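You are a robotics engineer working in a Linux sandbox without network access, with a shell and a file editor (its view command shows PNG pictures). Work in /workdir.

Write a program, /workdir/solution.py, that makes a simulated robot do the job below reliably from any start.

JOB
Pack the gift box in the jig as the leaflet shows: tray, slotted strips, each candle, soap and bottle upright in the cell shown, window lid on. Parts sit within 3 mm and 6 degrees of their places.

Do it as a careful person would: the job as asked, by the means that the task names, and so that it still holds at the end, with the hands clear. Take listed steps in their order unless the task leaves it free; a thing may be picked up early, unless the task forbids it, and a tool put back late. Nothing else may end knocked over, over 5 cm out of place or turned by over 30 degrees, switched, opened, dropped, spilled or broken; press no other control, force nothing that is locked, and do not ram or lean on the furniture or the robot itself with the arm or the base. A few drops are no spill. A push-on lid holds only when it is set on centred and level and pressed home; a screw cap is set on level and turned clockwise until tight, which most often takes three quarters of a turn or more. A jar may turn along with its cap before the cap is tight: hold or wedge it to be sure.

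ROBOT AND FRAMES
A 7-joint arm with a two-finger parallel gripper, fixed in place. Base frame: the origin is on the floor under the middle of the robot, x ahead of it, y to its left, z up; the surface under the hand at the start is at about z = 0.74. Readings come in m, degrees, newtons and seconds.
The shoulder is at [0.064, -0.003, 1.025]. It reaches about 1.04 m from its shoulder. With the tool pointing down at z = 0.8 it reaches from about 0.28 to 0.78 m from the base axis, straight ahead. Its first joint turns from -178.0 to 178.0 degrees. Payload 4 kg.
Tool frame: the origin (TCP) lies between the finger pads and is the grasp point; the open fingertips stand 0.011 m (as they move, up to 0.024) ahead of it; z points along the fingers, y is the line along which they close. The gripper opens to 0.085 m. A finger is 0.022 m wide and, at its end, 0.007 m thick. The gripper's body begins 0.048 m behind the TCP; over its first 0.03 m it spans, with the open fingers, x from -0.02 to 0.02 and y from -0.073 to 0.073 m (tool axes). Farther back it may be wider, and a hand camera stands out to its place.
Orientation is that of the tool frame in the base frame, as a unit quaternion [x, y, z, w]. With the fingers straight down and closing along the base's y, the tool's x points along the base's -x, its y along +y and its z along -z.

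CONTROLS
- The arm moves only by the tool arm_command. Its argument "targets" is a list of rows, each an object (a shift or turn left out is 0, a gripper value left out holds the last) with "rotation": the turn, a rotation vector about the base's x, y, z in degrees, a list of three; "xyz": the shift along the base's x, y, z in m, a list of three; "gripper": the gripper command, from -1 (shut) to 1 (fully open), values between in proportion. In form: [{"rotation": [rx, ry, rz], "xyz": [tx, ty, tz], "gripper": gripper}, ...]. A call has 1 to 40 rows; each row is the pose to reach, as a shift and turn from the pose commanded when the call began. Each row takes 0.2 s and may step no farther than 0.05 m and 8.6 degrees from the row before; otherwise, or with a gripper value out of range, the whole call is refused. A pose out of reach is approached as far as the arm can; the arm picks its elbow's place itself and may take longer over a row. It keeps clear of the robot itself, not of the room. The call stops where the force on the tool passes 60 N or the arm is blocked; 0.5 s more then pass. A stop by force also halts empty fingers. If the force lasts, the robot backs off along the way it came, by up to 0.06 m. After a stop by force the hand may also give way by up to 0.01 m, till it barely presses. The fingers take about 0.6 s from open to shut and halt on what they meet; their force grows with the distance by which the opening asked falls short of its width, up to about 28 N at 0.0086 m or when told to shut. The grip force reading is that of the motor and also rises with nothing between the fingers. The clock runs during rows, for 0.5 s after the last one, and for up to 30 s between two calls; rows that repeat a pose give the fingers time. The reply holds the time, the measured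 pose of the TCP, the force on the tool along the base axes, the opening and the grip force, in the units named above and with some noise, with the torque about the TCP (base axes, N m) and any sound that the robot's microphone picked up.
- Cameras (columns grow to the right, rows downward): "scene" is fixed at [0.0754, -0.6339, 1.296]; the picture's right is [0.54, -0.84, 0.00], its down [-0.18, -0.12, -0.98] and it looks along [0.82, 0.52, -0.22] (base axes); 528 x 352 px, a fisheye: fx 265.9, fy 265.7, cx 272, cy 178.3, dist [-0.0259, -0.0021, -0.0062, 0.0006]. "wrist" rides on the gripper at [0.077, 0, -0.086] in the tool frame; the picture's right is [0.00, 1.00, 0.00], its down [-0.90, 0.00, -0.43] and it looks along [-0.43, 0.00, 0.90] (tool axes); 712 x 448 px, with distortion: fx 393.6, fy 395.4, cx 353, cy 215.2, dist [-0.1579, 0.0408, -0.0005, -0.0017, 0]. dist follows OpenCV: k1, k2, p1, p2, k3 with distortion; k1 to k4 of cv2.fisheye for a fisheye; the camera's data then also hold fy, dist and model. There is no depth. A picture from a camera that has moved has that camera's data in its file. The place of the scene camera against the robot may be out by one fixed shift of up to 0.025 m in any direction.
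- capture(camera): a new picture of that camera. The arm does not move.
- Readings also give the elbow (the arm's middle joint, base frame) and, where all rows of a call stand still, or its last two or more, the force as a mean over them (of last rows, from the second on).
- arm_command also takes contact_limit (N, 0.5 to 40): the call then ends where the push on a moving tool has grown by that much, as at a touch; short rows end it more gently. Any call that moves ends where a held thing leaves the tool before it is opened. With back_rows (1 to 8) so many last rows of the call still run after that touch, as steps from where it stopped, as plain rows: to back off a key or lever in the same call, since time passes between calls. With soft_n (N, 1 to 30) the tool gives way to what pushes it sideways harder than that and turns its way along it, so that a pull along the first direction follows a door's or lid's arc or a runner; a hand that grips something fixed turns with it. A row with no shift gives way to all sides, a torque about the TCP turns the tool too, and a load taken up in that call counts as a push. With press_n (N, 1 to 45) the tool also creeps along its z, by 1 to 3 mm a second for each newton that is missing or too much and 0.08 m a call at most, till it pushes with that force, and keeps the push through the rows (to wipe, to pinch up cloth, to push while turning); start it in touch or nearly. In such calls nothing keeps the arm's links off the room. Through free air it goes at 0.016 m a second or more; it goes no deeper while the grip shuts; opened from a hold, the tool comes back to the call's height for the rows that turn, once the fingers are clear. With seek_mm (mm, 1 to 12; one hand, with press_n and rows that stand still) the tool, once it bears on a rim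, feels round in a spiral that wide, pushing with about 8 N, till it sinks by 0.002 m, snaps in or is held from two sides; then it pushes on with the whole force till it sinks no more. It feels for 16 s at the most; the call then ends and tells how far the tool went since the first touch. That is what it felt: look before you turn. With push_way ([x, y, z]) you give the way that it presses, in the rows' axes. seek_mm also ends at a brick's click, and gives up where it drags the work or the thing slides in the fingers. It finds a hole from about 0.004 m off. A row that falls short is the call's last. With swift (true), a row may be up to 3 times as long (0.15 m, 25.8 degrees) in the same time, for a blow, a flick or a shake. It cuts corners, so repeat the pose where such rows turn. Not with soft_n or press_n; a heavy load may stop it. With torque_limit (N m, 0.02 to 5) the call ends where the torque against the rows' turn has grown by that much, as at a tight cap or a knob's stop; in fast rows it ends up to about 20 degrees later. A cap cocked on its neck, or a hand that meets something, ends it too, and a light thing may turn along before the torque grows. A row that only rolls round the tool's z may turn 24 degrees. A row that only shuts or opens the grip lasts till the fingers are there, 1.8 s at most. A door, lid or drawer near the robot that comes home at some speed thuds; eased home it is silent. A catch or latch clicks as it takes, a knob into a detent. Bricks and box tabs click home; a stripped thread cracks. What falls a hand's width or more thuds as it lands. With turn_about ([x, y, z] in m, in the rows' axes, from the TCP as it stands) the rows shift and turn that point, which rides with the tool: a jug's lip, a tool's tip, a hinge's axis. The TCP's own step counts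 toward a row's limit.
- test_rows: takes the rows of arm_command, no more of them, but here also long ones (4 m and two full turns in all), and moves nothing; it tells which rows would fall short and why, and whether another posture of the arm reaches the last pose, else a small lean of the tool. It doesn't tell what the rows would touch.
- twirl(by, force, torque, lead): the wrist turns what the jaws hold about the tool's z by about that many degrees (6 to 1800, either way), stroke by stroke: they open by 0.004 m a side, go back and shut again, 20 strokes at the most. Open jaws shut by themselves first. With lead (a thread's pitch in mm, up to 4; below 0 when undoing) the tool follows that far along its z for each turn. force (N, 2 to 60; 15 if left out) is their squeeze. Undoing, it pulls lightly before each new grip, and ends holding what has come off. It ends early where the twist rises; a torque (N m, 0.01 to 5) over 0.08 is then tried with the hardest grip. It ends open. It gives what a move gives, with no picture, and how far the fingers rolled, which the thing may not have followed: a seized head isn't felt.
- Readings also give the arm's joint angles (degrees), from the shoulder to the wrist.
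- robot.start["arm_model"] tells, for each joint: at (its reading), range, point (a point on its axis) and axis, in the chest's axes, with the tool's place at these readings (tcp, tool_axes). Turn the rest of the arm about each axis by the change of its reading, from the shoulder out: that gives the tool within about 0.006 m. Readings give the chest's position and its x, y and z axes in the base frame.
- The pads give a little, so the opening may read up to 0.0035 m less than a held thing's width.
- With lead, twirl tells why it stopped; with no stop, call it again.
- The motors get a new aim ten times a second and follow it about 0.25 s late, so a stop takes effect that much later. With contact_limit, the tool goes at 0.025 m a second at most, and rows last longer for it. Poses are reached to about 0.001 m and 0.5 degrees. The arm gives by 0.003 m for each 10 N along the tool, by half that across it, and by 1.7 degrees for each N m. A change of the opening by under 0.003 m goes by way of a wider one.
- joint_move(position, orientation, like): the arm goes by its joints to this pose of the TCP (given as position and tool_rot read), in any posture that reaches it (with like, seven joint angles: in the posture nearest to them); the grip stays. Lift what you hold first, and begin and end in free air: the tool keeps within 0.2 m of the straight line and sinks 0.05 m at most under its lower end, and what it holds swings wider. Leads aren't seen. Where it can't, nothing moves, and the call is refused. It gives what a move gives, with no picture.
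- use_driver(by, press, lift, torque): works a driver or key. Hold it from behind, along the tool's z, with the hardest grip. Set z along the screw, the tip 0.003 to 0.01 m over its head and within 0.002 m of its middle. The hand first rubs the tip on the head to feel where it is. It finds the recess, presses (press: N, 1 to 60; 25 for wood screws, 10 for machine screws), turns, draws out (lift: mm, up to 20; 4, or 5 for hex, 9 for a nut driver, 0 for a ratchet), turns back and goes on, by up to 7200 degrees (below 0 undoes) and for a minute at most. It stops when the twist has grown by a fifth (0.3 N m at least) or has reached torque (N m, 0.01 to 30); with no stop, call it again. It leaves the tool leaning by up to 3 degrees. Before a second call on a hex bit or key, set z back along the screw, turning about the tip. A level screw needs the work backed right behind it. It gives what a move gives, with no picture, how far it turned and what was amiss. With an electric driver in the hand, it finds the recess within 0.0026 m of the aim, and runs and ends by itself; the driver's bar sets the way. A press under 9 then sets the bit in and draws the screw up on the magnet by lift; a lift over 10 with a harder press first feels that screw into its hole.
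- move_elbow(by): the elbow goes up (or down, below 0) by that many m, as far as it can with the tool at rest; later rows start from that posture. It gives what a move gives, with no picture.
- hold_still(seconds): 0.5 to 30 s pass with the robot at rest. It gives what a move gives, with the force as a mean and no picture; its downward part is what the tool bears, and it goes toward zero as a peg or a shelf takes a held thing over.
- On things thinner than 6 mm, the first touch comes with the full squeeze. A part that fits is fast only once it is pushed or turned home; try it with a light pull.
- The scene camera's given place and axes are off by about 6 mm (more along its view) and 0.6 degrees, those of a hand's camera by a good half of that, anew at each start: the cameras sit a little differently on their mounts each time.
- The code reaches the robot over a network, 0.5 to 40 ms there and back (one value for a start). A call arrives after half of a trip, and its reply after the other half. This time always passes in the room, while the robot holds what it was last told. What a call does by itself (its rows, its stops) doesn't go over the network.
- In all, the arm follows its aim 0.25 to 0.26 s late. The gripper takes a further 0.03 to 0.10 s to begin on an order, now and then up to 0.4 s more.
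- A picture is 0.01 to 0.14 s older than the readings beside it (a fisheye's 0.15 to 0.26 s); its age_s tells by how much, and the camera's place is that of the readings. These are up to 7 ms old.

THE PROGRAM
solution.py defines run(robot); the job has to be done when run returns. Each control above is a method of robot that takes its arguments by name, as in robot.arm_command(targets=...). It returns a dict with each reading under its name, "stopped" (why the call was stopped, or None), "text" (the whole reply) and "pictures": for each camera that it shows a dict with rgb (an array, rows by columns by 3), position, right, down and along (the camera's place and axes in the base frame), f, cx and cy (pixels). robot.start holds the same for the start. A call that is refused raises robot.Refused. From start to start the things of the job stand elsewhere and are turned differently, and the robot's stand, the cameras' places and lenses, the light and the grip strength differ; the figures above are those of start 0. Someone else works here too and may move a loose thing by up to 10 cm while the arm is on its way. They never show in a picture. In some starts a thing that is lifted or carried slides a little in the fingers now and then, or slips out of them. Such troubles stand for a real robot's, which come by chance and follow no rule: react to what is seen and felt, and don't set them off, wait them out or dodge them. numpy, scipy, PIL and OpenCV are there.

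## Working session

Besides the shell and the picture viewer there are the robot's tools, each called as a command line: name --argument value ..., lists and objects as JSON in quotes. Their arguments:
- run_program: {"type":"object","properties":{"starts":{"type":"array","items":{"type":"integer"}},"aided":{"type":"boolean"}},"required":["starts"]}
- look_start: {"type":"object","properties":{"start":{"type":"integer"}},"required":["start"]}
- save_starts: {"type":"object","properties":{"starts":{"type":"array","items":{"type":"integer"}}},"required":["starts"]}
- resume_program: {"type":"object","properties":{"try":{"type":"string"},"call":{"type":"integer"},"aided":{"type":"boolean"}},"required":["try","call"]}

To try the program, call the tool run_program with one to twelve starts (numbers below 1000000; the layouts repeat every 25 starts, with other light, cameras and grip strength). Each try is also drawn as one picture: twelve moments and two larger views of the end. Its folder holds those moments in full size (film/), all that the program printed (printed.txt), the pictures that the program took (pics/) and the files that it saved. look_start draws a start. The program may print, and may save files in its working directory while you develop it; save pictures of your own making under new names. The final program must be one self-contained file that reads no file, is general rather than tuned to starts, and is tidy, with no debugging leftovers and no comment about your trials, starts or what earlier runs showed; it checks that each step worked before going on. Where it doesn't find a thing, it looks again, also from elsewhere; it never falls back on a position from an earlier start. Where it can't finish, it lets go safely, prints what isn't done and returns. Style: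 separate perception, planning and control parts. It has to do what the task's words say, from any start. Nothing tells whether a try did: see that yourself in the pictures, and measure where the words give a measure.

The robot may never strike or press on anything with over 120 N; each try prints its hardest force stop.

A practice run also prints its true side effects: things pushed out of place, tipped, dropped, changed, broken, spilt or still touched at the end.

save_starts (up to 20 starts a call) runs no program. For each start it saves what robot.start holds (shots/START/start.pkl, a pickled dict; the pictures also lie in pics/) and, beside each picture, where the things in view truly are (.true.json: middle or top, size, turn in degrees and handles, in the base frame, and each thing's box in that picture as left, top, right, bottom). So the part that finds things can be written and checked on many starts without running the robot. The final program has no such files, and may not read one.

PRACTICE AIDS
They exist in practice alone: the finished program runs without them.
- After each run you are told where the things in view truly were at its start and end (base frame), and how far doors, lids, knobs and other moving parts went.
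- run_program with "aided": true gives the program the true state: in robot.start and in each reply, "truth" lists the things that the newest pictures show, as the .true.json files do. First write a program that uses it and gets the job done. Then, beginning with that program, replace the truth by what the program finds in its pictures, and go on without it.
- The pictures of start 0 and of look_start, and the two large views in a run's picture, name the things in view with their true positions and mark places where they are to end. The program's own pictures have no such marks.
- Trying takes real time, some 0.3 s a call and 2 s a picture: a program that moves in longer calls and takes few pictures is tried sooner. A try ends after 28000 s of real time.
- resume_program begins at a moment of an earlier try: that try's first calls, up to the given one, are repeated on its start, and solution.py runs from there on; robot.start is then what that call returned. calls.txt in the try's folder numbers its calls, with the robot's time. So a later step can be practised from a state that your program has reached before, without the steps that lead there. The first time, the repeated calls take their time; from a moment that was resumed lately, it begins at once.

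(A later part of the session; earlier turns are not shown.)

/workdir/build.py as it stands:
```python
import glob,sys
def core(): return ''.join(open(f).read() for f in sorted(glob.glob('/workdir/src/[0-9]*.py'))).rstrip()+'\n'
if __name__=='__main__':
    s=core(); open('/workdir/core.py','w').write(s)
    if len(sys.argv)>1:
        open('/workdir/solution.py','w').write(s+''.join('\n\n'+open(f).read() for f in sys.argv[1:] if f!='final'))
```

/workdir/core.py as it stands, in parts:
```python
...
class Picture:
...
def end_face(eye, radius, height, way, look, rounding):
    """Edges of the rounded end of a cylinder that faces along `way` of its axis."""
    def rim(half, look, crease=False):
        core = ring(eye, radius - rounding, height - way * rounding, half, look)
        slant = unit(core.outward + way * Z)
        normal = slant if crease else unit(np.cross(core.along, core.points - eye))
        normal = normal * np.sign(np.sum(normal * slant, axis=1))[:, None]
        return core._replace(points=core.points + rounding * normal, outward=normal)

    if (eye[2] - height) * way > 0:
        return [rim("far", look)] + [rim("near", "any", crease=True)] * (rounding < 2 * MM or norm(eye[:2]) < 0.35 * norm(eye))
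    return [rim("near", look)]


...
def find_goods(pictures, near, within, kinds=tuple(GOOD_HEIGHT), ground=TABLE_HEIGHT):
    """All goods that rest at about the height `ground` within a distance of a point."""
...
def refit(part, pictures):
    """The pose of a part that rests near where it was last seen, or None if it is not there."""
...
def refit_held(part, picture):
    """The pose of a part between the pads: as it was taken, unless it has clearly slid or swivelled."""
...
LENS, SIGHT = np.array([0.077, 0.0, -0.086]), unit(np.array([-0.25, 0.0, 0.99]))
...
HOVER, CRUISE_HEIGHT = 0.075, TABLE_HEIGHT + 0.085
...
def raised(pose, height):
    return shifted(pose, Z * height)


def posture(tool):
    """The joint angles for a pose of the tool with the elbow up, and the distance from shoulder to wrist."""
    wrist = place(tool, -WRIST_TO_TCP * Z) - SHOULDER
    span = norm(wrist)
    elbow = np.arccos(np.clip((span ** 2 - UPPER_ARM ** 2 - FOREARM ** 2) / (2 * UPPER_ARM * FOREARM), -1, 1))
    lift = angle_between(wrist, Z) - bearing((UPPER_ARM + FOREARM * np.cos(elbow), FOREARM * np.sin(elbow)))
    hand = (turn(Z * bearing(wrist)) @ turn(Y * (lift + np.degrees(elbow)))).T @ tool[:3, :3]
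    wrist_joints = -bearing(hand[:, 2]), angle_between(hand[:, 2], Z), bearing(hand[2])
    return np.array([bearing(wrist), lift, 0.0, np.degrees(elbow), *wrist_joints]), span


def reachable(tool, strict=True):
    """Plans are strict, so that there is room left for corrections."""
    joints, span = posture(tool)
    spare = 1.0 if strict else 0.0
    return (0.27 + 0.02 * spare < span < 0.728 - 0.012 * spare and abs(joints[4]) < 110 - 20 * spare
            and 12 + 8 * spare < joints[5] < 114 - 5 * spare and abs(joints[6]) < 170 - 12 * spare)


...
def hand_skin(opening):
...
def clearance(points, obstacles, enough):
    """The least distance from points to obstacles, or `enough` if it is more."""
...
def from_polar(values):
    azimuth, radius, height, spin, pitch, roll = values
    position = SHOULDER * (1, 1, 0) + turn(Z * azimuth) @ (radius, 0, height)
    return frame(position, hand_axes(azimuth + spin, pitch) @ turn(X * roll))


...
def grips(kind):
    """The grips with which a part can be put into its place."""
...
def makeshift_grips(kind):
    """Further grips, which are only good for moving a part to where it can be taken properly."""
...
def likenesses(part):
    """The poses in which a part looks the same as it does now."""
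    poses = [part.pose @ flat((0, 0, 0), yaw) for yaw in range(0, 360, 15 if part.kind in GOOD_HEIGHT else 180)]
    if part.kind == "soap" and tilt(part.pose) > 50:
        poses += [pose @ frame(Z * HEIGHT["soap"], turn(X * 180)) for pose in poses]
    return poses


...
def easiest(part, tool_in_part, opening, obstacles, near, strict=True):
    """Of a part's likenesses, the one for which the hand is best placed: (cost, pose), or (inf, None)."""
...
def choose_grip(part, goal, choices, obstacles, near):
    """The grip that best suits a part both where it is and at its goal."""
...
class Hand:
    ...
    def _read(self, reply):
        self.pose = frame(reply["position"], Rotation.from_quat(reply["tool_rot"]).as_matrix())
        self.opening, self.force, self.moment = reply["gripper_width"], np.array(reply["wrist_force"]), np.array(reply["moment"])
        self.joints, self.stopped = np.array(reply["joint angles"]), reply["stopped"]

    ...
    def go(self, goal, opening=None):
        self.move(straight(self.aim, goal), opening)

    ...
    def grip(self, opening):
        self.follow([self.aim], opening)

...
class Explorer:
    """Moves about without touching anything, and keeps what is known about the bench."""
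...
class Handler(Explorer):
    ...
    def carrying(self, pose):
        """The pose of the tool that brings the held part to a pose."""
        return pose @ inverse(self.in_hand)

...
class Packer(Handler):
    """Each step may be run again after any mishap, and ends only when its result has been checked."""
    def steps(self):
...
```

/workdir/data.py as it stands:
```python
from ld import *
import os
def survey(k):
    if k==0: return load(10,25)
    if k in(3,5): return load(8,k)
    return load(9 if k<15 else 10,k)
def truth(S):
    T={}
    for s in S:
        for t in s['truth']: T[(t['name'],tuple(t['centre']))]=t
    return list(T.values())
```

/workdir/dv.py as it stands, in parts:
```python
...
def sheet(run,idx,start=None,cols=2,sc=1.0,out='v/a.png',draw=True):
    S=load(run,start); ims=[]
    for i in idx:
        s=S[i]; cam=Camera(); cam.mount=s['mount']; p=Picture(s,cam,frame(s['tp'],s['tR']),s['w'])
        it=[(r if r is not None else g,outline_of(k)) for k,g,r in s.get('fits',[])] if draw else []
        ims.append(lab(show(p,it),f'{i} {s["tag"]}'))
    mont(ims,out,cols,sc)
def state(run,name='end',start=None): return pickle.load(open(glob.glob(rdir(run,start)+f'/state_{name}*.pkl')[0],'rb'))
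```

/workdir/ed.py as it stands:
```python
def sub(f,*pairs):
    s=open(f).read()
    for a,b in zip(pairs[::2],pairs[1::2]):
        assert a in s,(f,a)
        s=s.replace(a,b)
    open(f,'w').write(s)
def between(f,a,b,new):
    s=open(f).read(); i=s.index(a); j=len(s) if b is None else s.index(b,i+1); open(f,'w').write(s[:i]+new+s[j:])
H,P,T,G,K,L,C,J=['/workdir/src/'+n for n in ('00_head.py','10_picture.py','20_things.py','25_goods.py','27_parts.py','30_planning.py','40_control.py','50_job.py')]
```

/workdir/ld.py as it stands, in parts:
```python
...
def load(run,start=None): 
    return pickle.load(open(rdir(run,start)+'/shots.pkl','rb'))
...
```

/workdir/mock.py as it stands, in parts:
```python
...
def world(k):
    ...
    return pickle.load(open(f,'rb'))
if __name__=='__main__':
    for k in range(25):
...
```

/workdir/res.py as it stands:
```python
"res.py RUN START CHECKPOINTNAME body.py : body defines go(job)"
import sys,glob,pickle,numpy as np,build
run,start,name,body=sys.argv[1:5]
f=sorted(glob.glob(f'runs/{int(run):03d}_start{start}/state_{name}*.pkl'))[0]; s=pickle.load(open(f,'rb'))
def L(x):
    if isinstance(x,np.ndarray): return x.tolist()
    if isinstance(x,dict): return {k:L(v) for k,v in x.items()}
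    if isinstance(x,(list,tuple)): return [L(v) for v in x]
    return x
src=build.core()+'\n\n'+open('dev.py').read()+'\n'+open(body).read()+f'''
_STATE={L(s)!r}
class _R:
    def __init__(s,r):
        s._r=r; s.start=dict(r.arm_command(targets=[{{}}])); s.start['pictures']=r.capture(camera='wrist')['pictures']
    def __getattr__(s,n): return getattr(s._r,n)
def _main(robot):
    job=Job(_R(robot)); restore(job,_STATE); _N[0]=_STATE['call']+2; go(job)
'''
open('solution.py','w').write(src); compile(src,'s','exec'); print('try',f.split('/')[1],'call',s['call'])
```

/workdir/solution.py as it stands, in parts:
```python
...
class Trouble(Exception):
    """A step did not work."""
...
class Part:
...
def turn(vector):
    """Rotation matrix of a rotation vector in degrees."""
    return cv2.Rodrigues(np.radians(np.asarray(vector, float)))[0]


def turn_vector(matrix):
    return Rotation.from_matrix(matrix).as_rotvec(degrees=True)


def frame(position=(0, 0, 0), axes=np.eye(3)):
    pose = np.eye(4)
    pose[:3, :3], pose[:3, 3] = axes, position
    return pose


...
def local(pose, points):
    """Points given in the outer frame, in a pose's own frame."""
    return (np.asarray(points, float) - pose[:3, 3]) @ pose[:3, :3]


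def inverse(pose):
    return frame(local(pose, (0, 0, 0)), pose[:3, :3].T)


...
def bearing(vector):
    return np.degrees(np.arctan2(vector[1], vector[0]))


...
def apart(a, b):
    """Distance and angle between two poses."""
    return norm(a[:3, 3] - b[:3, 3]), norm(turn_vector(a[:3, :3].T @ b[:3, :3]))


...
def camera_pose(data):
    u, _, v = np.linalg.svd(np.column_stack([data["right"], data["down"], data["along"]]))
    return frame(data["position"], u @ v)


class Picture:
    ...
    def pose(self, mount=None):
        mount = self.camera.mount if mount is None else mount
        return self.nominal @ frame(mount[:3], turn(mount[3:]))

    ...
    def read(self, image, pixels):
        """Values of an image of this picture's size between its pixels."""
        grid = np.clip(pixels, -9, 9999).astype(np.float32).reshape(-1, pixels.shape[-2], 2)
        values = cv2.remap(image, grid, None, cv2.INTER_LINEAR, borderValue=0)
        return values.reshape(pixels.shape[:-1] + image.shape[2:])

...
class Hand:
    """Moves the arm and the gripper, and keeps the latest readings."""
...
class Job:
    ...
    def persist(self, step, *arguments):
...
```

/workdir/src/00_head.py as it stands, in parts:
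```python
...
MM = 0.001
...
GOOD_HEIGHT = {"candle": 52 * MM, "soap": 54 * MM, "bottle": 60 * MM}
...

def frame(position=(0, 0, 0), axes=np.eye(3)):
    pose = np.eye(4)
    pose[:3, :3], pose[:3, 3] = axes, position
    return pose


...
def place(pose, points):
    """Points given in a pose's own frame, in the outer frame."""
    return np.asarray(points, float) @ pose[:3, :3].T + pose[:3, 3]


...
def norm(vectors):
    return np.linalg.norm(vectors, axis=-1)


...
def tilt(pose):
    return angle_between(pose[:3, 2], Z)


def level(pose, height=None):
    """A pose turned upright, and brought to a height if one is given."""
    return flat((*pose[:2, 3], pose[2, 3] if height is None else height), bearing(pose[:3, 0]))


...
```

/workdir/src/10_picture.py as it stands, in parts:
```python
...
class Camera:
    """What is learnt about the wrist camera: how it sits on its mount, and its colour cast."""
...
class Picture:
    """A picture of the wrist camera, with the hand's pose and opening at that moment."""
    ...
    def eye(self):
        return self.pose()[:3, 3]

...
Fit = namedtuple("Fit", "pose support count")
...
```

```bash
between(L,'def viewpoint','# ======','''def viewpoint(target, distance, obstacles, spin=0.0, pitch=-20.0, lean=0.0):
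    """A pose from which the camera sees `target`; `lean` tips its gaze away from the robot."""
    azimuth, points = bearing(target - SHOULDER), hand_skin(WIDE_OPEN)
    for share, extra in product((1, 0.6, 0), sorted(range(-40, 41, 5), key=abs)):
        axes = turn(Z * azimuth) @ turn(Y * -(lean + extra)) @ hand_axes(share * spin, pitch)
        tool = frame(target - axes @ (LENS + SIGHT * distance), axes)
        if reachable(tool) and clearance(place(tool, points), obstacles, 0.02) >= 0.02:
            return tool
    raise Trouble("there is no place to look from")


''')
E
python3 build.py; cat > t.py <<'E'
from mock import *
import time
for k in range(25):
    W=world(k); jig=W['jig']; pad=level(W['rack'][2],0.752); fur=furniture(jig,jig,pad,W['plan']); tray=Part('tray',jig)
    near=from_polar((30,.5,1.0,0,0,0)); lid=Part('lid',W['lid']); goal=jig@frame(Z*TRAY_STEP); obs=fur+solids(tray); t=time.time()
    c=choose_grip(lid,goal,grips('lid'),obs,near); stop=None
    if c.grip is None: c,stop=choose_detour(lid,goal,free_places('lid',resting_places('lid',pad),obs),obs,near)
    s=''
    if c.grip is not None:
        e=Rotation.from_matrix(c.grip.tool[:3,:3]@turn(X*180)).as_euler('ZYX',degrees=True).round(); s=f'skew {e[0]} pitch {e[1]} cost {c.cost:.1f} q {posture(c.pose@c.grip.tool)[0].round()}'
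    strips=[Part(kd,p) for kd,p in zip(RACK,W['rack'])]
    c4=choose_grip(strips[4],jig@frame((0,CELL/2,.004)),grips('long'),obs+solids(lid)+[x for p in strips[:4] for x in solids(p)],near)
    print(k,s,None if stop is None else (local(pad,stop[:3,3])[1].round(2),round(bearing(pad[:3,:3].T@stop[:3,0]))),round(time.time()-t,1),'| strip',round(c4.cost,1),c4.grip and (c4.grip.approach,round(c4.grip.cost,1)))
E
python3 t.py
```

```text
0 skew -40.0 pitch -50.0 cost 7.6 q [ 26.  74.   0.  35. -49.  53.  76.] (np.float64(-0.02), 45) 0.7 | strip 0.4 (0.018000000000000002, 0.0)
1 skew -10.0 pitch -45.0 cost 4.2 q [ 27.  73.   0.  34. -43.  54.  70.] (np.float64(0.08), 0) 1.1 | strip 0.9 (0.018000000000000002, 0.5)
2 skew -10.0 pitch -45.0 cost 4.2 q [ 25.  74.   0.  32. -46.  52.  75.] (np.float64(-0.02), 15) 0.9 | strip 6.0 (0.013000000000000001, 4.0)
3 skew -0.0 pitch -10.0 cost 1.1 q [80. 63.  0. 41. -8. 69. 56.] None 0.0 | strip 1.5 (0.014, 1.0)
4 skew -40.0 pitch -40.0 cost 7.0 q [ 69.  72.   0.  33. -41.  60.  78.] (np.float64(-0.02), 30) 1.0 | strip 0.4 (0.018000000000000002, 0.0)
5 skew 0.0 pitch -35.0 cost 2.6 q [ 66.  68.   0.  40. -36.  60.  78.] (np.float64(-0.02), 15) 0.9 | strip 2.7 (0.014, 1.0)
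6 skew 0.0 pitch -30.0 cost 2.8 q [ 91.  67.   0.  39.  23.  57. -50.] None 0.0 | strip 0.4 (0.018000000000000002, 0.0)
7 skew -40.0 pitch -55.0 cost 8.2 q [ 32.  77.   0.  32. -53.  44.  73.] (np.float64(-0.02), 135) 0.7 | strip 1.9 (0.018000000000000002, 1.5)
8 skew 0.0 pitch -35.0 cost 2.7 q [ 72.  70.   0.  35. -35.  63.  79.] (np.float64(0.03), 0) 0.9 | strip 3.0 (0.014, 1.0)
9 skew -40.0 pitch -45.0 cost 7.2 q [ 72.  74.   0.  32. -41.  54.  69.] (np.float64(0.08), 30) 0.8 | strip 0.4 (0.018000000000000002, 0.0)
10 skew 10.0 pitch -45.0 cost 4.2 q [ 91.  72.   0.  36.  43.  53. -72.] (np.float64(0.08), 75) 1.0 | strip 0.5 (0.018000000000000002, 0.0)
11 skew 0.0 pitch -30.0 cost 2.4 q [ 31.  67.   0.  39. -29.  60.  70.] None 0.1 | strip 3.6 (0.014, 1.5)
12 skew -10.0 pitch -50.0 cost 4.6 q [ 66.  75.   0.  35. -54.  52.  85.] (np.float64(-0.02), 15) 1.1 | strip 6.4 (0.013000000000000001, 4.0)
13 skew 0.0 pitch -35.0 cost 2.5 q [80. 71.  0. 33. -4. 41.  6.] (np.float64(-0.02), 165) 0.8 | strip 1.5 (0.018000000000000002, 0.0)
14 skew 0.0 pitch -45.0 cost 3.6 q [ 49.  74.   0.  34.  46.  51. -75.] (np.float64(-0.02), 0) 0.9 | strip 2.4 (0.018000000000000002, 0.5)
15 skew -10.0 pitch -55.0 cost 4.9 q [ 36.  76.   0.  34. -27.  22.  31.] (np.float64(-0.02), 15) 0.7 | strip 3.2 (0.018000000000000002, 1.5)
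16 skew 0.0 pitch 0.0 cost 0.5 q [80. 63.  0. 40.  0. 76. 62.] None 0.1 | strip 4.7 (0.013000000000000001, 3.0)
17 skew -10.0 pitch -45.0 cost 4.2 q [ 75.  74.   0.  32. -40.  52.  65.] (np.float64(0.03), 0) 1.0 | strip 1.4 (0.018000000000000002, 1.0)
18 skew 0.0 pitch -45.0 cost 3.5 q [ 51.  71.   0.  40.  43.  49. -70.] (np.float64(0.08), 165) 1.0 | strip 0.4 (0.018000000000000002, 0.0)
19 skew -30.0 pitch -50.0 cost 6.6 q [ 69.  72.   0.  39. -48.  46.  73.] (np.float64(-0.02), 30) 0.9 | strip 1.4 (0.018000000000000002, 1.0)
20 skew 0.0 pitch -30.0 cost 2.5 q [ 28.  64.   0.  46. -31.  58.  75.] None 0.1 | strip 2.5 (0.014, 1.5)
21 skew -30.0 pitch -45.0 cost 6.3 q [ 70.  72.   0.  37. -45.  61.  82.] (np.float64(0.03), 30) 1.1 | strip 0.5 (0.018000000000000002, 0.0)
22 skew -10.0 pitch -50.0 cost 4.6 q [ 40.  76.   0.  31. -47.  39.  65.] (np.float64(-0.02), 15) 0.9 | strip 2.7 (0.018000000000000002, 1.0)
23 skew 0.0 pitch -55.0 cost 4.3 q [ 58.  78.   0.  32.  61.  50. -88.] (np.float64(-0.02), 15) 0.9 | strip 1.8 (0.018000000000000002, 1.5)
24 skew 0.0 pitch -45.0 cost 3.2 q [ 71.  74.   0.  33. -45.  50.  73.] (np.float64(-0.02), 0) 1.0 | strip 2.1 (0.018000000000000002, 0.5)
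```

```bash
cd /workdir; cat > dev.py <<'E'
import pickle as _pk, time as _tm, traceback as _tb, re as _re, zlib as _zl
np.set_printoptions(precision=4, suppress=True, linewidth=200)
_SHOTS, _T0, _JOB, _N = [], _tm.time(), [], [0]
def ps(T): return 'None' if T is None else f'{(T[:3,3]*1000).round(1)} yaw {bearing(T[:3,0]):.2f} lean {turn_vector(T[:3,:3]@turn(Z*-bearing(T[:3,0])))[:2].round(2)}'
def pj(T): return ps(T if T is None or _JOB[0].jig is None else inverse(_JOB[0].jig) @ T)
def log(*a):
    with open('log.txt', 'a') as f: f.write(_re.sub(r'\[ +', '[', _re.sub(r'(?<=\S) +', ' ', ' '.join(map(str, a)))) + '\n')
def _stack():
    return '>'.join(f.name for f in _tb.extract_stack() if f.name in _NAMES)
_call0 = Hand._call
def _call(self, control, **k):
    r = _call0(self, control, **k); _N[0] += 1
    if control == 'capture':
        c = dict(r['pictures']['wrist']); T = camera_pose(c) @ self.tool_in_camera
        c.update(tag=_stack(), tp=T[:3,3], tR=T[:3,:3], w=self.opening, truth=r.get('truth'), call=_N[0], mount=self.camera.mount.copy(), jig=_JOB[0].jig)
        _SHOTS.append(c); log(f'#{_N[0]} PIC {len(_SHOTS)-1} {_stack()}')
    else:
        e = ''
        if control == 'arm_command':
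            row = k['targets'][-1]; want = frame(self.aim[:3,3] + row['xyz'], turn(row['rotation']) @ self.aim[:3,:3])
            e = f'n{len(k["targets"])} e{(local(want,self.pose[:3,3])*1000).round(1)} {apart(self.pose,want)[1]:.1f}'
        p = self.pose[:3,3] if _JOB[0].jig is None else local(_JOB[0].jig, self.pose[:3,3])
        log(f'#{_N[0]} t{r["time"]:.0f} {_stack()} {e} p{(p*1000).round(1)} F{(self.force@self.pose[:3,:3]).round(1)} M{(self.moment@self.pose[:3,:3]).round(2)} w{self.opening*1000:.1f}', ('STOP ' + _re.sub('the force on the tool changed by.*', 'touch', str(self.stopped)).replace('stopped in ', '')) if self.stopped else '', [l for l in r['text'].split('\n') if 'sound' in l or 'hear' in l] or '')
    return r
Hand._call = _call
_NAMES = {n for c in (Explorer, Handler, Packer, Hand) for n in vars(c)} - {'persist', '_call', 'follow', 'move', 'look', 'view_bench', 'view', 'go', 'carry_to_tray'}
_fit0 = fit_edges
_FITS = []
def fit_edges(guess, outline, pictures, reach, slack, calibrate=False):
    f = _fit0(guess, outline, pictures, reach, slack, calibrate); _FITS.append(f); return f
def _wrap(name):
    f0 = globals()[name]
    def f(part, *a, **k):
        n = len(_FITS); r = f0(part, *a, **k)
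        if not isinstance(part, Part): part = Part('tray' if 'rim' in name else 'jig', part)
        d = '' if r is None else f'moved {(local(part.pose, r[:3,3])*1000).round(1)} {turn_vector(part.pose[:3,:3].T@r[:3,:3]).round(1)}'
        if _SHOTS: _SHOTS[-1].setdefault('fits', []).append((part.kind, part.pose.copy(), r, name))
        log('   ', name, part.kind, pj(r), d, ' '.join(f'{x.support:.2f}/{x.count}' for x in _FITS[n:][-6:])); return r
    globals()[name] = f
for _n in ('refit', 'refit_held', 'refit_in_cell', 'refit_rim', 'refit_jig', 'find_part'): _wrap(_n)
_init0 = Explorer.__init__
def _init(self, robot): _JOB.append(self); self.jig = None; _init0(self, robot)
Explorer.__init__ = _init
_tinit = Trouble.__init__
def _trouble(self, *a): _tinit(self, *a); log('TROUBLE', *a, '|', _stack())
_print = print
def print(*a):
    log('PRINT', *a)
    if not str(a[0]).startswith('Trying'): _print(str(a[0])[:90])
Trouble.__init__ = _trouble
def _state():
    j = _JOB[0]
    pk = lambda p: None if p is None else (p.kind, p.pose, p.seat, p.lost)
    return dict(bench=j.bench, jig=j.jig, pad=j.pad, plan=j.plan, layout=j.layout, tray=pk(j.tray), lid=pk(j.lid), strips=[pk(p) for p in j.strips], goods=[pk(p) for p in j.goods], mount=j.hand.camera.mount, cast=j.hand.camera.cast)
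_STEP = [0]
def checkpoint(name):
    _pk.dump(dict(_state(), call=_N[0], step=_STEP[0]), open(f'state_{name}.pkl', 'wb')); log('CHECKPOINT', name, _N[0], 'real', round(_tm.time() - _T0))
def restore(job, s):
    A = lambda x: None if x is None else np.array(x)
    un = lambda p: None if p is None else Part(p[0], A(p[1]), A(p[2]), p[3])
    job.bench, job.jig, job.pad, job.plan, job.layout = A(s['bench']), A(s['jig']), A(s['pad']), A(s['plan']), s['layout']
    job.tray, job.lid, job.strips, job.goods = un(s['tray']), un(s['lid']), [un(p) for p in s['strips']], [un(p) for p in s['goods']]
    job.hand.camera.mount, job.hand.camera.cast = np.array(s['mount']), np.array(s['cast']); _STEP[0] = s['step']
_persist0 = Packer.persist
def _persist(self, step):
    r = _persist0(self, step); _STEP[0] += 1; checkpoint(f's{_STEP[0]:02d}'); return r
Packer.persist = _persist
def go_on(job, skip=()):
    for i, (_, step) in enumerate(job.steps()):
        if i >= _STEP[0]:
            if i in skip: _STEP[0] += 1
            else: job.persist(step)
_main = run
def run(robot):
    try: _main(robot)
    except Exception: log(_tb.format_exc()); _print(_tb.format_exc()[-130:])
    finally:
        _pk.dump(_SHOTS, open('shots.pkl', 'wb'))
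        if _JOB: checkpoint('end')
E
sed -i 's/job=Job(_R(robot))/job=Packer(_R(robot))/' res.py
sed -i 's/outline_of(k)) for k,g,r in s.get/jig_outline if k=="jig" else outline_of(k)) for k,g,r,*_ in s.get/' dv.py
cat > lg.sh <<'E'
#!/bin/bash
# lg.sh RUN START FROMPATTERN N EXCLUDE
sed -n "/$3/,\$p" /workdir/runs/$1_start$2/log.txt | grep -v "${5:-ZZZ}" | grep -v 'PRINT' | sed 's/pack_[a-z]*>//; s/^#//; s/ t[0-9]* / /; s/^ *//' | cut -c1-175 | head -${4:-60}
E
python3 build.py dev.py; python3 -c "import ast;ast.parse(open('solution.py').read())"
```

```text
(no output)
```

run_program --starts '[26,29,37,40]' --aided true

```text
start 26: the program ran to its end; ended at 35 s after 22 calls; force stops 0; side effects: none; picture: runs/021_start26/film.png
truly, at the start (base frame, m): kraft tray middle [0.678, -0.136, 0.766], turned -90.0 degrees; long strip middle [0.5, 0.484, 0.762], turned -88.0 degrees; long strip middle [0.533, 0.485, 0.762], turned -88.0 degrees; short strip middle [0.401, 0.481, 0.762], turned -88.0 degrees; short strip middle [0.434, 0.482, 0.762], turned -88.0 degrees; short strip middle [0.467, 0.483, 0.762], turned -88.0 degrees; green candle middle [0.429, 0.179, 0.766], turned 19.0 degrees; oil bottle middle [0.555, -0.155, 0.776], turned 165.0 degrees; pink soap middle [0.545, -0.224, 0.773], turned -89.0 degrees; green candle middle [0.484, -0.162, 0.772], turned 107.0 degrees; oil bottle middle [0.421, -0.319, 0.77], turned -131.0 degrees; pink soap middle [0.425, 0.098, 0.767], turned 98.0 degrees; green candle middle [0.373, -0.169, 0.769], turned -96.0 degrees; oil bottle middle [0.615, -0.293, 0.773], turned -20.0 degrees; pink soap middle [0.347, 0.138, 0.767], turned -63.0 degrees; green candle middle [0.494, -0.33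, 0.766], turned 88.0 degrees
truly, at the end (base frame, m): kraft tray middle [0.678, -0.136, 0.766], turned -90.0 degrees; long strip middle [0.5, 0.484, 0.762], turned -88.0 degrees; long strip middle [0.533, 0.485, 0.762], turned -88.0 degrees; short strip middle [0.401, 0.481, 0.762], turned -88.0 degrees; short strip middle [0.434, 0.482, 0.762], turned -88.0 degrees; short strip middle [0.467, 0.483, 0.762], turned -88.0 degrees; green candle middle [0.429, 0.179, 0.766], turned 19.0 degrees; oil bottle middle [0.555, -0.155, 0.776], turned 165.0 degrees; pink soap middle [0.545, -0.224, 0.773], turned -89.0 degrees; green candle middle [0.484, -0.162, 0.772], turned 107.0 degrees; oil bottle middle [0.421, -0.319, 0.77], turned -131.0 degrees; pink soap middle [0.425, 0.098, 0.767], turned 98.0 degrees; green candle middle [0.373, -0.169, 0.769], turned -96.0 degrees; oil bottle middle [0.615, -0.293, 0.773], turned -20.0 degrees; pink soap middle [0.347, 0.138, 0.767], turned -63.0 degrees; green candle middle [0.494, -0.33, 0.766], turned 88.0 degrees
~~~~~^~~~~~~~~~~~~~~~~~~~~~~~~~~~~~~~~~~~~~~~~~~~~~~~~~~~~~~~~
TypeError: can't multiply sequence by non-int of type 'numpy.bool'

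start 29: the program ran to its end; ended at 37 s after 22 calls; force stops 0; side effects: none; picture: runs/021_start29/film.png
truly, at the start (base frame, m): kraft tray middle [0.708, 0.371, 0.766], turned -132.0 degrees; long strip middle [0.078, 0.639, 0.762], turned -41.0 degrees; long strip middle [0.1, 0.664, 0.762], turned -41.0 degrees; short strip middle [0.013, 0.565, 0.762], turned -41.0 degrees; short strip middle [0.035, 0.59, 0.762], turned -41.0 degrees; short strip middle [0.056, 0.615, 0.762], turned -41.0 degrees; green candle middle [0.349, 0.233, 0.769], turned 177.0 degrees; oil bottle middle [0.299, 0.288, 0.77], turned -165.0 degrees; pink soap middle [0.646, 0.016, 0.767], turned -123.0 degrees; green candle middle [0.395, 0.163, 0.772], turned -20.0 degrees; oil bottle middle [0.2, 0.289, 0.77], turned 113.0 degrees; pink soap middle [0.572, 0.492, 0.767], turned -159.0 degrees; green candle middle [0.431, 0.091, 0.77], turned -132.0 degrees; oil bottle middle [0.703, 0.148, 0.773], turned -149.0 degrees; pink soap middle [0.21, 0.392, 0.767], turned 179.0 degrees; green candle middle [0.603, -0.028, 0.766], turned -126.0 degrees
truly, at the end (base frame, m): kraft tray middle [0.708, 0.371, 0.766], turned -132.0 degrees; long strip middle [0.078, 0.639, 0.762], turned -41.0 degrees; long strip middle [0.1, 0.664, 0.762], turned -41.0 degrees; short strip middle [0.013, 0.565, 0.762], turned -41.0 degrees; short strip middle [0.035, 0.59, 0.762], turned -41.0 degrees; short strip middle [0.056, 0.615, 0.762], turned -41.0 degrees; green candle middle [0.349, 0.233, 0.769], turned 177.0 degrees; oil bottle middle [0.299, 0.288, 0.77], turned -165.0 degrees; pink soap middle [0.646, 0.016, 0.767], turned -123.0 degrees; green candle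 middle [0.395, 0.163, 0.772], turned -20.0 degrees; oil bottle middle [0.2, 0.289, 0.77], turned 113.0 degrees; pink soap middle [0.572, 0.492, 0.767], turned -159.0 degrees; green candle middle [0.431, 0.091, 0.77], turned -132.0 degrees; oil bottle middle [0.703, 0.148, 0.773], turned -149.0 degrees; pink soap middle [0.21, 0.392, 0.767], turned 179.0 degrees; green candle middle [0.603, -0.028, 0.766], turned -126.0 degrees
~~~~~^~~~~~~~~~~~~~~~~~~~~~~~~~~~~~~~~~~~~~~~~~~~~~~~~~~~~~~~~
TypeError: can't multiply sequence by non-int of type 'numpy.bool'

start 37: the program ran to its end; ended at 33 s after 22 calls; force stops 0; side effects: none; picture: runs/021_start37/film.png
truly, at the start (base frame, m): kraft tray middle [0.666, 0.422, 0.766], turned -43.0 degrees; long strip middle [0.1, 0.744, 0.762], turned -47.0 degrees; long strip middle [0.124, 0.766, 0.762], turned -47.0 degrees; short strip middle [0.028, 0.677, 0.762], turned -47.0 degrees; short strip middle [0.052, 0.699, 0.762], turned -47.0 degrees; short strip middle [0.076, 0.722, 0.762], turned -47.0 degrees; green candle middle [0.388, 0.321, 0.772], turned 130.0 degrees; oil bottle middle [0.655, 0.14, 0.77], turned 99.0 degrees; pink soap middle [0.584, 0.312, 0.773], turned 146.0 degrees; green candle middle [0.617, 0.088, 0.766], turned 43.0 degrees; oil bottle middle [0.233, 0.459, 0.77], turned 167.0 degrees; pink soap middle [0.705, 0.194, 0.767], turned 175.0 degrees; green candle middle [0.512, 0.209, 0.772], turned -43.0 degrees; oil bottle middle [0.303, 0.405, 0.77], turned 73.0 degrees; pink soap middle [0.462, 0.377, 0.773], turned 116.0 degrees; green candle middle [0.54, 0.273, 0.772], turned 25.0 degrees
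truly, at the end (base frame, m): kraft tray middle [0.666, 0.422, 0.766], turned -43.0 degrees; long strip middle [0.1, 0.744, 0.762], turned -47.0 degrees; long strip middle [0.124, 0.766, 0.762], turned -47.0 degrees; short strip middle [0.028, 0.677, 0.762], turned -47.0 degrees; short strip middle [0.052, 0.699, 0.762], turned -47.0 degrees; short strip middle [0.076, 0.722, 0.762], turned -47.0 degrees; green candle middle [0.388, 0.321, 0.772], turned 130.0 degrees; oil bottle middle [0.655, 0.14, 0.77], turned 99.0 degrees; pink soap middle [0.584, 0.312, 0.773], turned 146.0 degrees; green candle middle [0.617, 0.088, 0.766], turned 43.0 degrees; oil bottle middle [0.233, 0.459, 0.77], turned 167.0 degrees; pink soap middle [0.705, 0.194, 0.767], turned 175.0 degrees; green candle middle [0.512, 0.209, 0.772], turned -43.0 degrees; oil bottle middle [0.303, 0.405, 0.77], turned 73.0 degrees; pink soap middle [0.462, 0.377, 0.773], turned 116.0 degrees; green candle middle [0.54, 0.273, 0.772], turned 25.0 degrees
~~~~~^~~~~~~~~~~~~~~~~~~~~~~~~~~~~~~~~~~~~~~~~~~~~~~~~~~~~~~~~
TypeError: can't multiply sequence by non-int of type 'numpy.bool'

start 40: the program ran to its end; ended at 35 s after 22 calls; force stops 0; side effects: none; picture: runs/021_start40/film.png
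truly, at the start (base frame, m): kraft tray middle [0.767, -0.15, 0.766], turned -101.0 degrees; long strip middle [0.566, 0.559, 0.762], turned -90.0 degrees; long strip middle [0.599, 0.559, 0.762], turned -90.0 degrees; short strip middle [0.467, 0.558, 0.762], turned -90.0 degrees; short strip middle [0.5, 0.558, 0.762], turned -90.0 degrees; short strip middle [0.533, 0.558, 0.762], turned -90.0 degrees; green candle middle [0.543, -0.197, 0.772], turned -21.0 degrees; oil bottle middle [0.465, 0.096, 0.77], turned -19.0 degrees; pink soap middle [0.724, 0.064, 0.771], turned 37.0 degrees; green candle middle [0.472, -0.205, 0.772], turned 135.0 degrees; oil bottle middle [0.781, 0.201, 0.77], turned 80.0 degrees; pink soap middle [0.498, -0.288, 0.767], turned -153.0 degrees; green candle middle [0.656, 0.067, 0.769], turned 90.0 degrees; oil bottle middle [0.568, -0.123, 0.776], turned -162.0 degrees; pink soap middle [0.6, 0.068, 0.77], turned -175.0 degrees; green candle middle [0.554, 0.005, 0.772], turned 166.0 degrees
truly, at the end (base frame, m): kraft tray middle [0.767, -0.15, 0.766], turned -101.0 degrees; long strip middle [0.566, 0.559, 0.762], turned -90.0 degrees; long strip middle [0.599, 0.559, 0.762], turned -90.0 degrees; short strip middle [0.467, 0.558, 0.762], turned -90.0 degrees; short strip middle [0.5, 0.558, 0.762], turned -90.0 degrees; short strip middle [0.533, 0.558, 0.762], turned -90.0 degrees; green candle middle [0.543, -0.197, 0.772], turned -21.0 degrees; oil bottle middle [0.465, 0.096, 0.77], turned -19.0 degrees; pink soap middle [0.724, 0.064, 0.771], turned 37.0 degrees; green candle middle [0.472, -0.205, 0.772], turned 135.0 degrees; oil bottle middle [0.781, 0.201, 0.77], turned 80.0 degrees; pink soap middle [0.498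, -0.288, 0.767], turned -153.0 degrees; green candle middle [0.656, 0.067, 0.769], turned 90.0 degrees; oil bottle middle [0.568, -0.123, 0.776], turned -162.0 degrees; pink soap middle [0.6, 0.068, 0.77], turned -175.0 degrees; green candle middle [0.554, 0.005, 0.772], turned 166.0 degrees
~~~~~^~~~~~~~~~~~~~~~~~~~~~~~~~~~~~~~~~~~~~~~~~~~~~~~~~~~~~~~~
TypeError: can't multiply sequence by non-int of type 'numpy.bool'
```

```bash
cd /workdir; python3 - <<'E'
from ed import *
sub(G,'''        return [rim("far", look)] + [rim("near", "any", crease=True)] * (rounding < 2 * MM or norm(eye[:2]) < 0.35 * norm(eye))''',
'''        creased = rounding < 2 * MM or norm(eye[:2]) < 0.35 * norm(eye)
        return [rim("far", look)] + ([rim("near", "any", crease=True)] if creased else [])''')
E
cat > t.py <<'E'
from dv import *
import time
S=load(20,31); st=state(20,'end',31); jig=st['jig']
def pic(s):
    cam=Camera(); cam.mount=s['mount']; cam.cast=st['cast']; return Picture(s,cam,frame(s['tp'],s['tR']),s['w'])
G=find_goods([pic(s) for s in S[7:11]],place(jig,(.18,-.02,0)),.45); print(len(G),[round(tilt(g.pose),1) for g in G])
for i,s in enumerate(S):
    for k,g,r in s.get('fits',[]):
        t=time.time()
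        if 'inspect' in s['tag']: f=refit_held(Part(k,g),pic(s))
        elif 'spot' in s['tag'] and k in GOOD_HEIGHT: f=refit(Part(k,g),[pic(s)])
        else: continue
        print(i,s['tag'][-7:],k,None if f is None else ((local(g,f[:3,3])*1000).round(1),apart(g,f)[1].round(1)),round(time.time()-t,2),end=' | ' if 'spot' in s['tag'] else '\n')
E
python3 t.py
cat > mock2.py <<'E'
"kinematic mock of the whole job"
from mock import *
import traceback
class R:
    class Refused(Exception): pass
    def __init__(s):
        s.T=from_polar((45,.45,1.06,0,0,0)); s.w=.085; s.t=0; s.job=None; s.start=s.rep(); s.n=0
    def rep(s):
        c=s.T@frame(LENS)
        return {'position':s.T[:3,3],'tool_rot':Rotation.from_matrix(s.T[:3,:3]).as_quat(),'gripper_width':s.w,'wrist_force':[0,0,0],'moment':[0,0,0],'joint angles':[0]*7,'stopped':None,
          'pictures':{'wrist':dict(position=c[:3,3],right=c[:3,0],down=c[:3,1],along=c[:3,2])}}
    def arm_command(s,targets,**k):
        T0=s.T; s.n+=1
        for r in targets:
            T=frame(T0[:3,3]+r['xyz'],turn(r['rotation'])@T0[:3,:3]); d,a=apart(T,s.T); assert d<=.05 and a<=8.6,(d,a)
            assert reachable(T,False),('unreach',posture(T)); s.T=T; s.t+=.2
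            if 'gripper' in r: s.w=(r['gripper']+1)/2*.085 or s.width
        s.t+=.5; return s.rep()
    def joint_move(s,position,orientation,like): s.T=frame(position,Rotation.from_quat(orientation).as_matrix()); return s.rep()
    def capture(s,camera): return s.rep()
def play(k,tweak=None):
    W=world(k); r=R(); job=Packer(r); c=core
    c.Picture=lambda *a:None; c.find_jig=lambda p:W['jig']; c.calibrate_on_jig=lambda j,p:Fit(j,1,99); c.find_plan=lambda *a:W['plan']; c.read_plan=lambda *a:W['layout']
    c.find_rack=lambda *a:W['rack']; c.find_lid=lambda *a:Fit(W['lid'],1,99); c.find_tray=lambda *a:Fit(W['tray'],1,99); c.find_goods=lambda *a:[Part(*g) for g in W['goods']]
    c.refit=lambda p,_:p.pose; c.refit_jig=lambda p,_:p; c.refit_rim=lambda p,_:p; c.refit_held=lambda p,_:p.pose; c.refit_in_cell=lambda p,_:p.pose
    c.find_part=lambda p,*a:(level(p.pose,0.752) if p.kind=='lid' else level(p.pose,0.746) if p.pose[2,3]==W['jig'][2,3] else p.pose)
    take=job.take
    def t(part,grip): r.width=grip.width; take(part,grip)
    job.take=t
    lo=job.lower_onto
    def l(goal,*a): lo(goal,*a); job.hand.go(job.carrying(goal))
    job.lower_onto=l
    if tweak: tweak(job,W,r)
    for name,step in job.steps():
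        try: job.persist(step)
        except Exception as e: print(k,name,traceback.format_exc()[-400:]); return
    print(k,'ok',r.n,round(r.t))
if __name__=='__main__':
    for k in map(int,sys.argv[1:]) if sys.argv[1:] else range(25): play(k)
E
time python3 mock2.py 2>&1 | uniq -c | cut -c1-200 | head -80
```

```text
11 [np.float64(0.1), np.float64(0.4), np.float64(0.4), np.float64(0.4), np.float64(1.2), np.float64(0.3), np.float64(0.5), np.float64(0.9), np.float64(0.8), np.float64(13.5), np.float64(10.4)]
12 inspect tray (array([-0.4,  0.1, -0. ]), np.float64(0.3)) 0.11
15 inspect long (array([ 0.3, -0. , -0. ]), np.float64(0.2)) 0.03
18 inspect long (array([0.1, 0.2, 0. ]), np.float64(0.2)) 0.02
21 inspect short (array([ 0.5, -0.1, -0. ]), np.float64(0.1)) 0.03
24 inspect short (array([ 0.6, -0.2, -0. ]), np.float64(0.1)) 0.03
27 inspect short (array([-0.8,  0. ,  0. ]), np.float64(0.0)) 0.03
29 ck>spot soap None 0.02 | 30 inspect soap (array([ 0. , -0.2,  0.1]), np.float64(0.0)) 0.06
32 ck>spot candle (array([-0.8, -0.2, -0.1]), np.float64(0.8)) 0.02 | 33 inspect candle (array([0., 0., 0.]), np.float64(0.0)) 0.06
34 inspect candle (array([0., 0., 0.]), np.float64(0.0)) 0.06
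36 ck>spot bottle None 0.02 | 37 inspect bottle (array([ 0.4, -0.7, -0.2]), np.float64(0.1)) 0.08
39 ck>spot soap (array([-0.6, -0.9,  2.9]), np.float64(1.2)) 0.02 | 40 inspect soap (array([ 1.2, -0.2,  3.6]), np.float64(2.7)) 0.06
42 ck>spot bottle (array([-0.8, -0.5, -1.5]), np.float64(0.5)) 0.02 | 43 inspect bottle (array([ 0.2, -0.2,  0. ]), np.float64(0.1)) 0.08
45 ck>spot soap (array([ 0.9, -0.1,  2.5]), np.float64(0.2)) 0.01 | 46 inspect soap (array([ 1.1, -0.2,  2.3]), np.float64(1.9)) 0.05
48 ck>spot candle (array([-0.8,  0.4,  0.1]), np.float64(0.9)) 0.01 | 49 inspect candle (array([0., 0., 0.]), np.float64(0.0)) 0.06
51 ck>spot bottle (array([-0.5,  0.3, -0. ]), np.float64(0.7)) 0.02 | 52 ck>spot bottle None 0.02 | 57 ck>spot bottle (array([-0.1, -0.8,  0.7]), np.float64(0.9)) 0.02 | 58 inspect bottle (array([ 0.3, -0.1, -0.2]), np.float64(0.2)) 0.08
60 ck>spot candle (array([-0.4, -0.6,  0.3]), np.float64(0.8)) 0.02 | 61 inspect candle (array([0., 0., 0.]), np.float64(0.0)) 0.06
63 ck>spot bottle (array([-0. , -0.9,  0.2]), np.float64(0.8)) 0.02 | 64 inspect bottle (array([ 0.2, -0.4, -0.2]), np.float64(0.1)) 0.08
66 ck>spot soap (array([ 0.4, -0.5,  1.1]), np.float64(1.0)) 0.02 | 67 inspect soap (array([0., 0., 0.]), np.float64(0.0)) 0.05
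68 inspect soap (array([0., 0., 0.]), np.float64(0.0)) 0.05
69 inspect soap (array([0., 0., 0.]), np.float64(0.0)) 0.05
70 inspect soap (array([0., 0., 0.]), np.float64(0.0)) 0.06
71 inspect soap (array([0., 0., 0.]), np.float64(0.0)) 0.05
72 inspect soap (array([0., 0., 0.]), np.float64(0.0)) 0.06
      7 Trying again: there is no way to grasp the soap.
      1 0 filling row 2, column 2 st(step)
      1          ~~~~~~~~~~~^^^^^^
      1   File "/workdir/core.py", line 1765, in persist
      1     return step()
      1   File "/workdir/core.py", line 1829, in pack_good
      1     self.fetch(good, self.tray.pose @ seat)
      1     ~~~~~~~~~~^^^^^^^^^^^^^^^^^^^^^^^^^^^^^
      1   File "/workdir/core.py", line 1560, in fetch
      1     raise Trouble(f"there is no way to grasp the {part.kind}")
      1 core.Trouble: there is no way to grasp the soap
      1 
      1 1 ok 232 366
      1 2 ok 233 373
      1 3 ok 232 370
      1 4 ok 232 367
      1 5 ok 243 389
      1 6 ok 222 352
      1 7 ok 232 366
      1 8 ok 233 366
      1 9 ok 233 368
      1 10 ok 232 368
      1 11 ok 222 348
      1 12 setting in a short strip ^^^^^^
      1   File "/workdir/core.py", line 1318, in _call
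      1     reply = getattr(self.robot, control)(**arguments)
      1   File "/workdir/mock2.py", line 16, in arm_command
      1     assert reachable(T,False),('unreach',posture(T)); s.T=T; s.t+=.2
      1            ~~~~~~~~~^^^^^^^^^
      1 AssertionError: ('unreach', (array([ 55.2772,  73.285 ,   0.    ,  15.3901,  -1.8014, 101.1665, -10.4482]), np.float64(0.7286198332490356)))
      1 
      1 13 ok 233 372
      1 14 ok 232 367
      1 15 setting in a short strip ^^^^^^
      1   File "/workdir/core.py", line 1318, in _call
      1     reply = getattr(self.robot, control)(**arguments)
      1   File "/workdir/mock2.py", line 16, in arm_command
      1     assert reachable(T,False),('unreach',posture(T)); s.T=T; s.t+=.2
      1            ~~~~~~~~~^^^^^^^^^
      1 AssertionError: ('unreach', (array([ 23.2561,  80.2856,   0.    ,   0.    ,  -7.5797, 115.6709, -25.6406]), np.float64(0.7469334299414896)))
      1 
      1 16 ok 223 352
      1 17 ok 233 369
      1 18 putting the lid on ^^^^^^
      1   File "/workdir/core.py", line 1318, in _call
      1     reply = getattr(self.robot, control)(**arguments)
      1   File "/workdir/mock2.py", line 16, in arm_command
      1     assert reachable(T,False),('unreach',posture(T)); s.T=T; s.t+=.2
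      1            ~~~~~~~~~^^^^^^^^^
      1 AssertionError: ('unreach', (array([ 50.5405,  66.1101,   0.    ,  11.5634,  32.5941,  75.1879, -47.5693]), np.float64(0.7314392055675389)))
      1 
      1 19 ok 232 369
      1 20 ok 222 348
      1 21 ok 233 375
      1 22 ok 233 369
      1 Trying again: there is no free path.
      1 23 ok 234 378
      1 24 ok 233 367
real	2m56.940s
user	2m54.119s
sys	0m0.109s
```

```bash
cd /workdir; cat > t.py <<'E'
from mock2 import *
def tw(job,W,r):
    f=core.choose_detour
    def g(part,goal,places,obs,near):
        if part.kind=='soap':
            print(part.kind,ps(part.pose),len(places),[round(choose_grip(Part(part.kind,p),goal,grips(part.kind),obs,near).cost,1) for p in places])
            print([round(easiest(part,x.tool,x.approach,obs,near)[0],1) for x in grips(part.kind)+makeshift_grips(part.kind)])
            gr=grips('soap')[-2]
            for p in likenesses(Part('soap',goal))[::2]:
                t=p@gr.tool; print(reachable(t),reachable(raised(t,HOVER)),round(clearance(place(t,hand_skin(gr.release)),obs,1)*1000,1),posture(t)[0].round())
            raise SystemExit
        return f(part,goal,places,obs,near)
    core.choose_detour=g
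from dv import ps
play(0,tw)
E
python3 t.py; sed -i 's/print(k,name,traceback.format_exc()\[-400:\])/print(k,name,[f.name for f in traceback.extract_tb(e.__traceback__)][2:],e)/' mock2.py; python3 mock2.py 18
```

```text
soap [ 0.736  -0.0291  0.7591] yaw -0.95 tilt 89.53 18 [np.float64(0.7), np.float64(0.7), inf, np.float64(4.1), np.float64(4.8), inf, inf, np.float64(4.1), np.float64(4.8), inf, inf, np.float64(4.5), np.float64(4.7), inf, inf, np.float64(4.5), np.float64(4.7), inf]
[inf, inf, inf, inf, inf, inf, inf, inf, inf, np.float64(1.3), np.float64(0.4), np.float64(0.4), np.float64(0.4), np.float64(1.6), np.float64(1.2), np.float64(0.4), np.float64(0.4), np.float64(0.4), np.float64(1.6)]
True True 2.8 [  37.   65.    0.   57.   34.   90. -137.]
True True 1.8 [  42.   53.    0.   86.   50.   64. -135.]
True True 0.7 [  41.   44.    0.  111.   83.   42. -145.]
False False 4.1 [  30.   40.    0.  129.  143.   35. -170.]
False False 3.8 [   9.   40.    0.  130. -154.   36.  174.]
False True 3.5 [ -5.  43.   0. 115. -92.  40. 148.]
True True 2.8 [ -7.  51.   0.  91. -54.  60. 135.]
True True 0.7 [ -3.  63.   0.  62. -37.  85. 136.]
False False 3.8 [  4.  78.   0.  26. -26. 113. 144.]
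False False 4.1 [ 12.  89.   0.   0. -12. 135. 162.]
False False 0.7 [  21.   89.    0.    0.    9.  135. -168.]
False False 0.7 [  30.   82.    0.   17.   24.  120. -145.]
18 putting the lid on ['pack_lid', 'fetch', 'put_down', 'carry', 'travel', 'move', 'follow', '_call', 'arm_command'] ('unreach', (array([ 50.5405,  66.1101,   0.    ,  11.5634,  32.5941,  75.1879, -47.5693]), np.float64(0.7314392055675389)))
```

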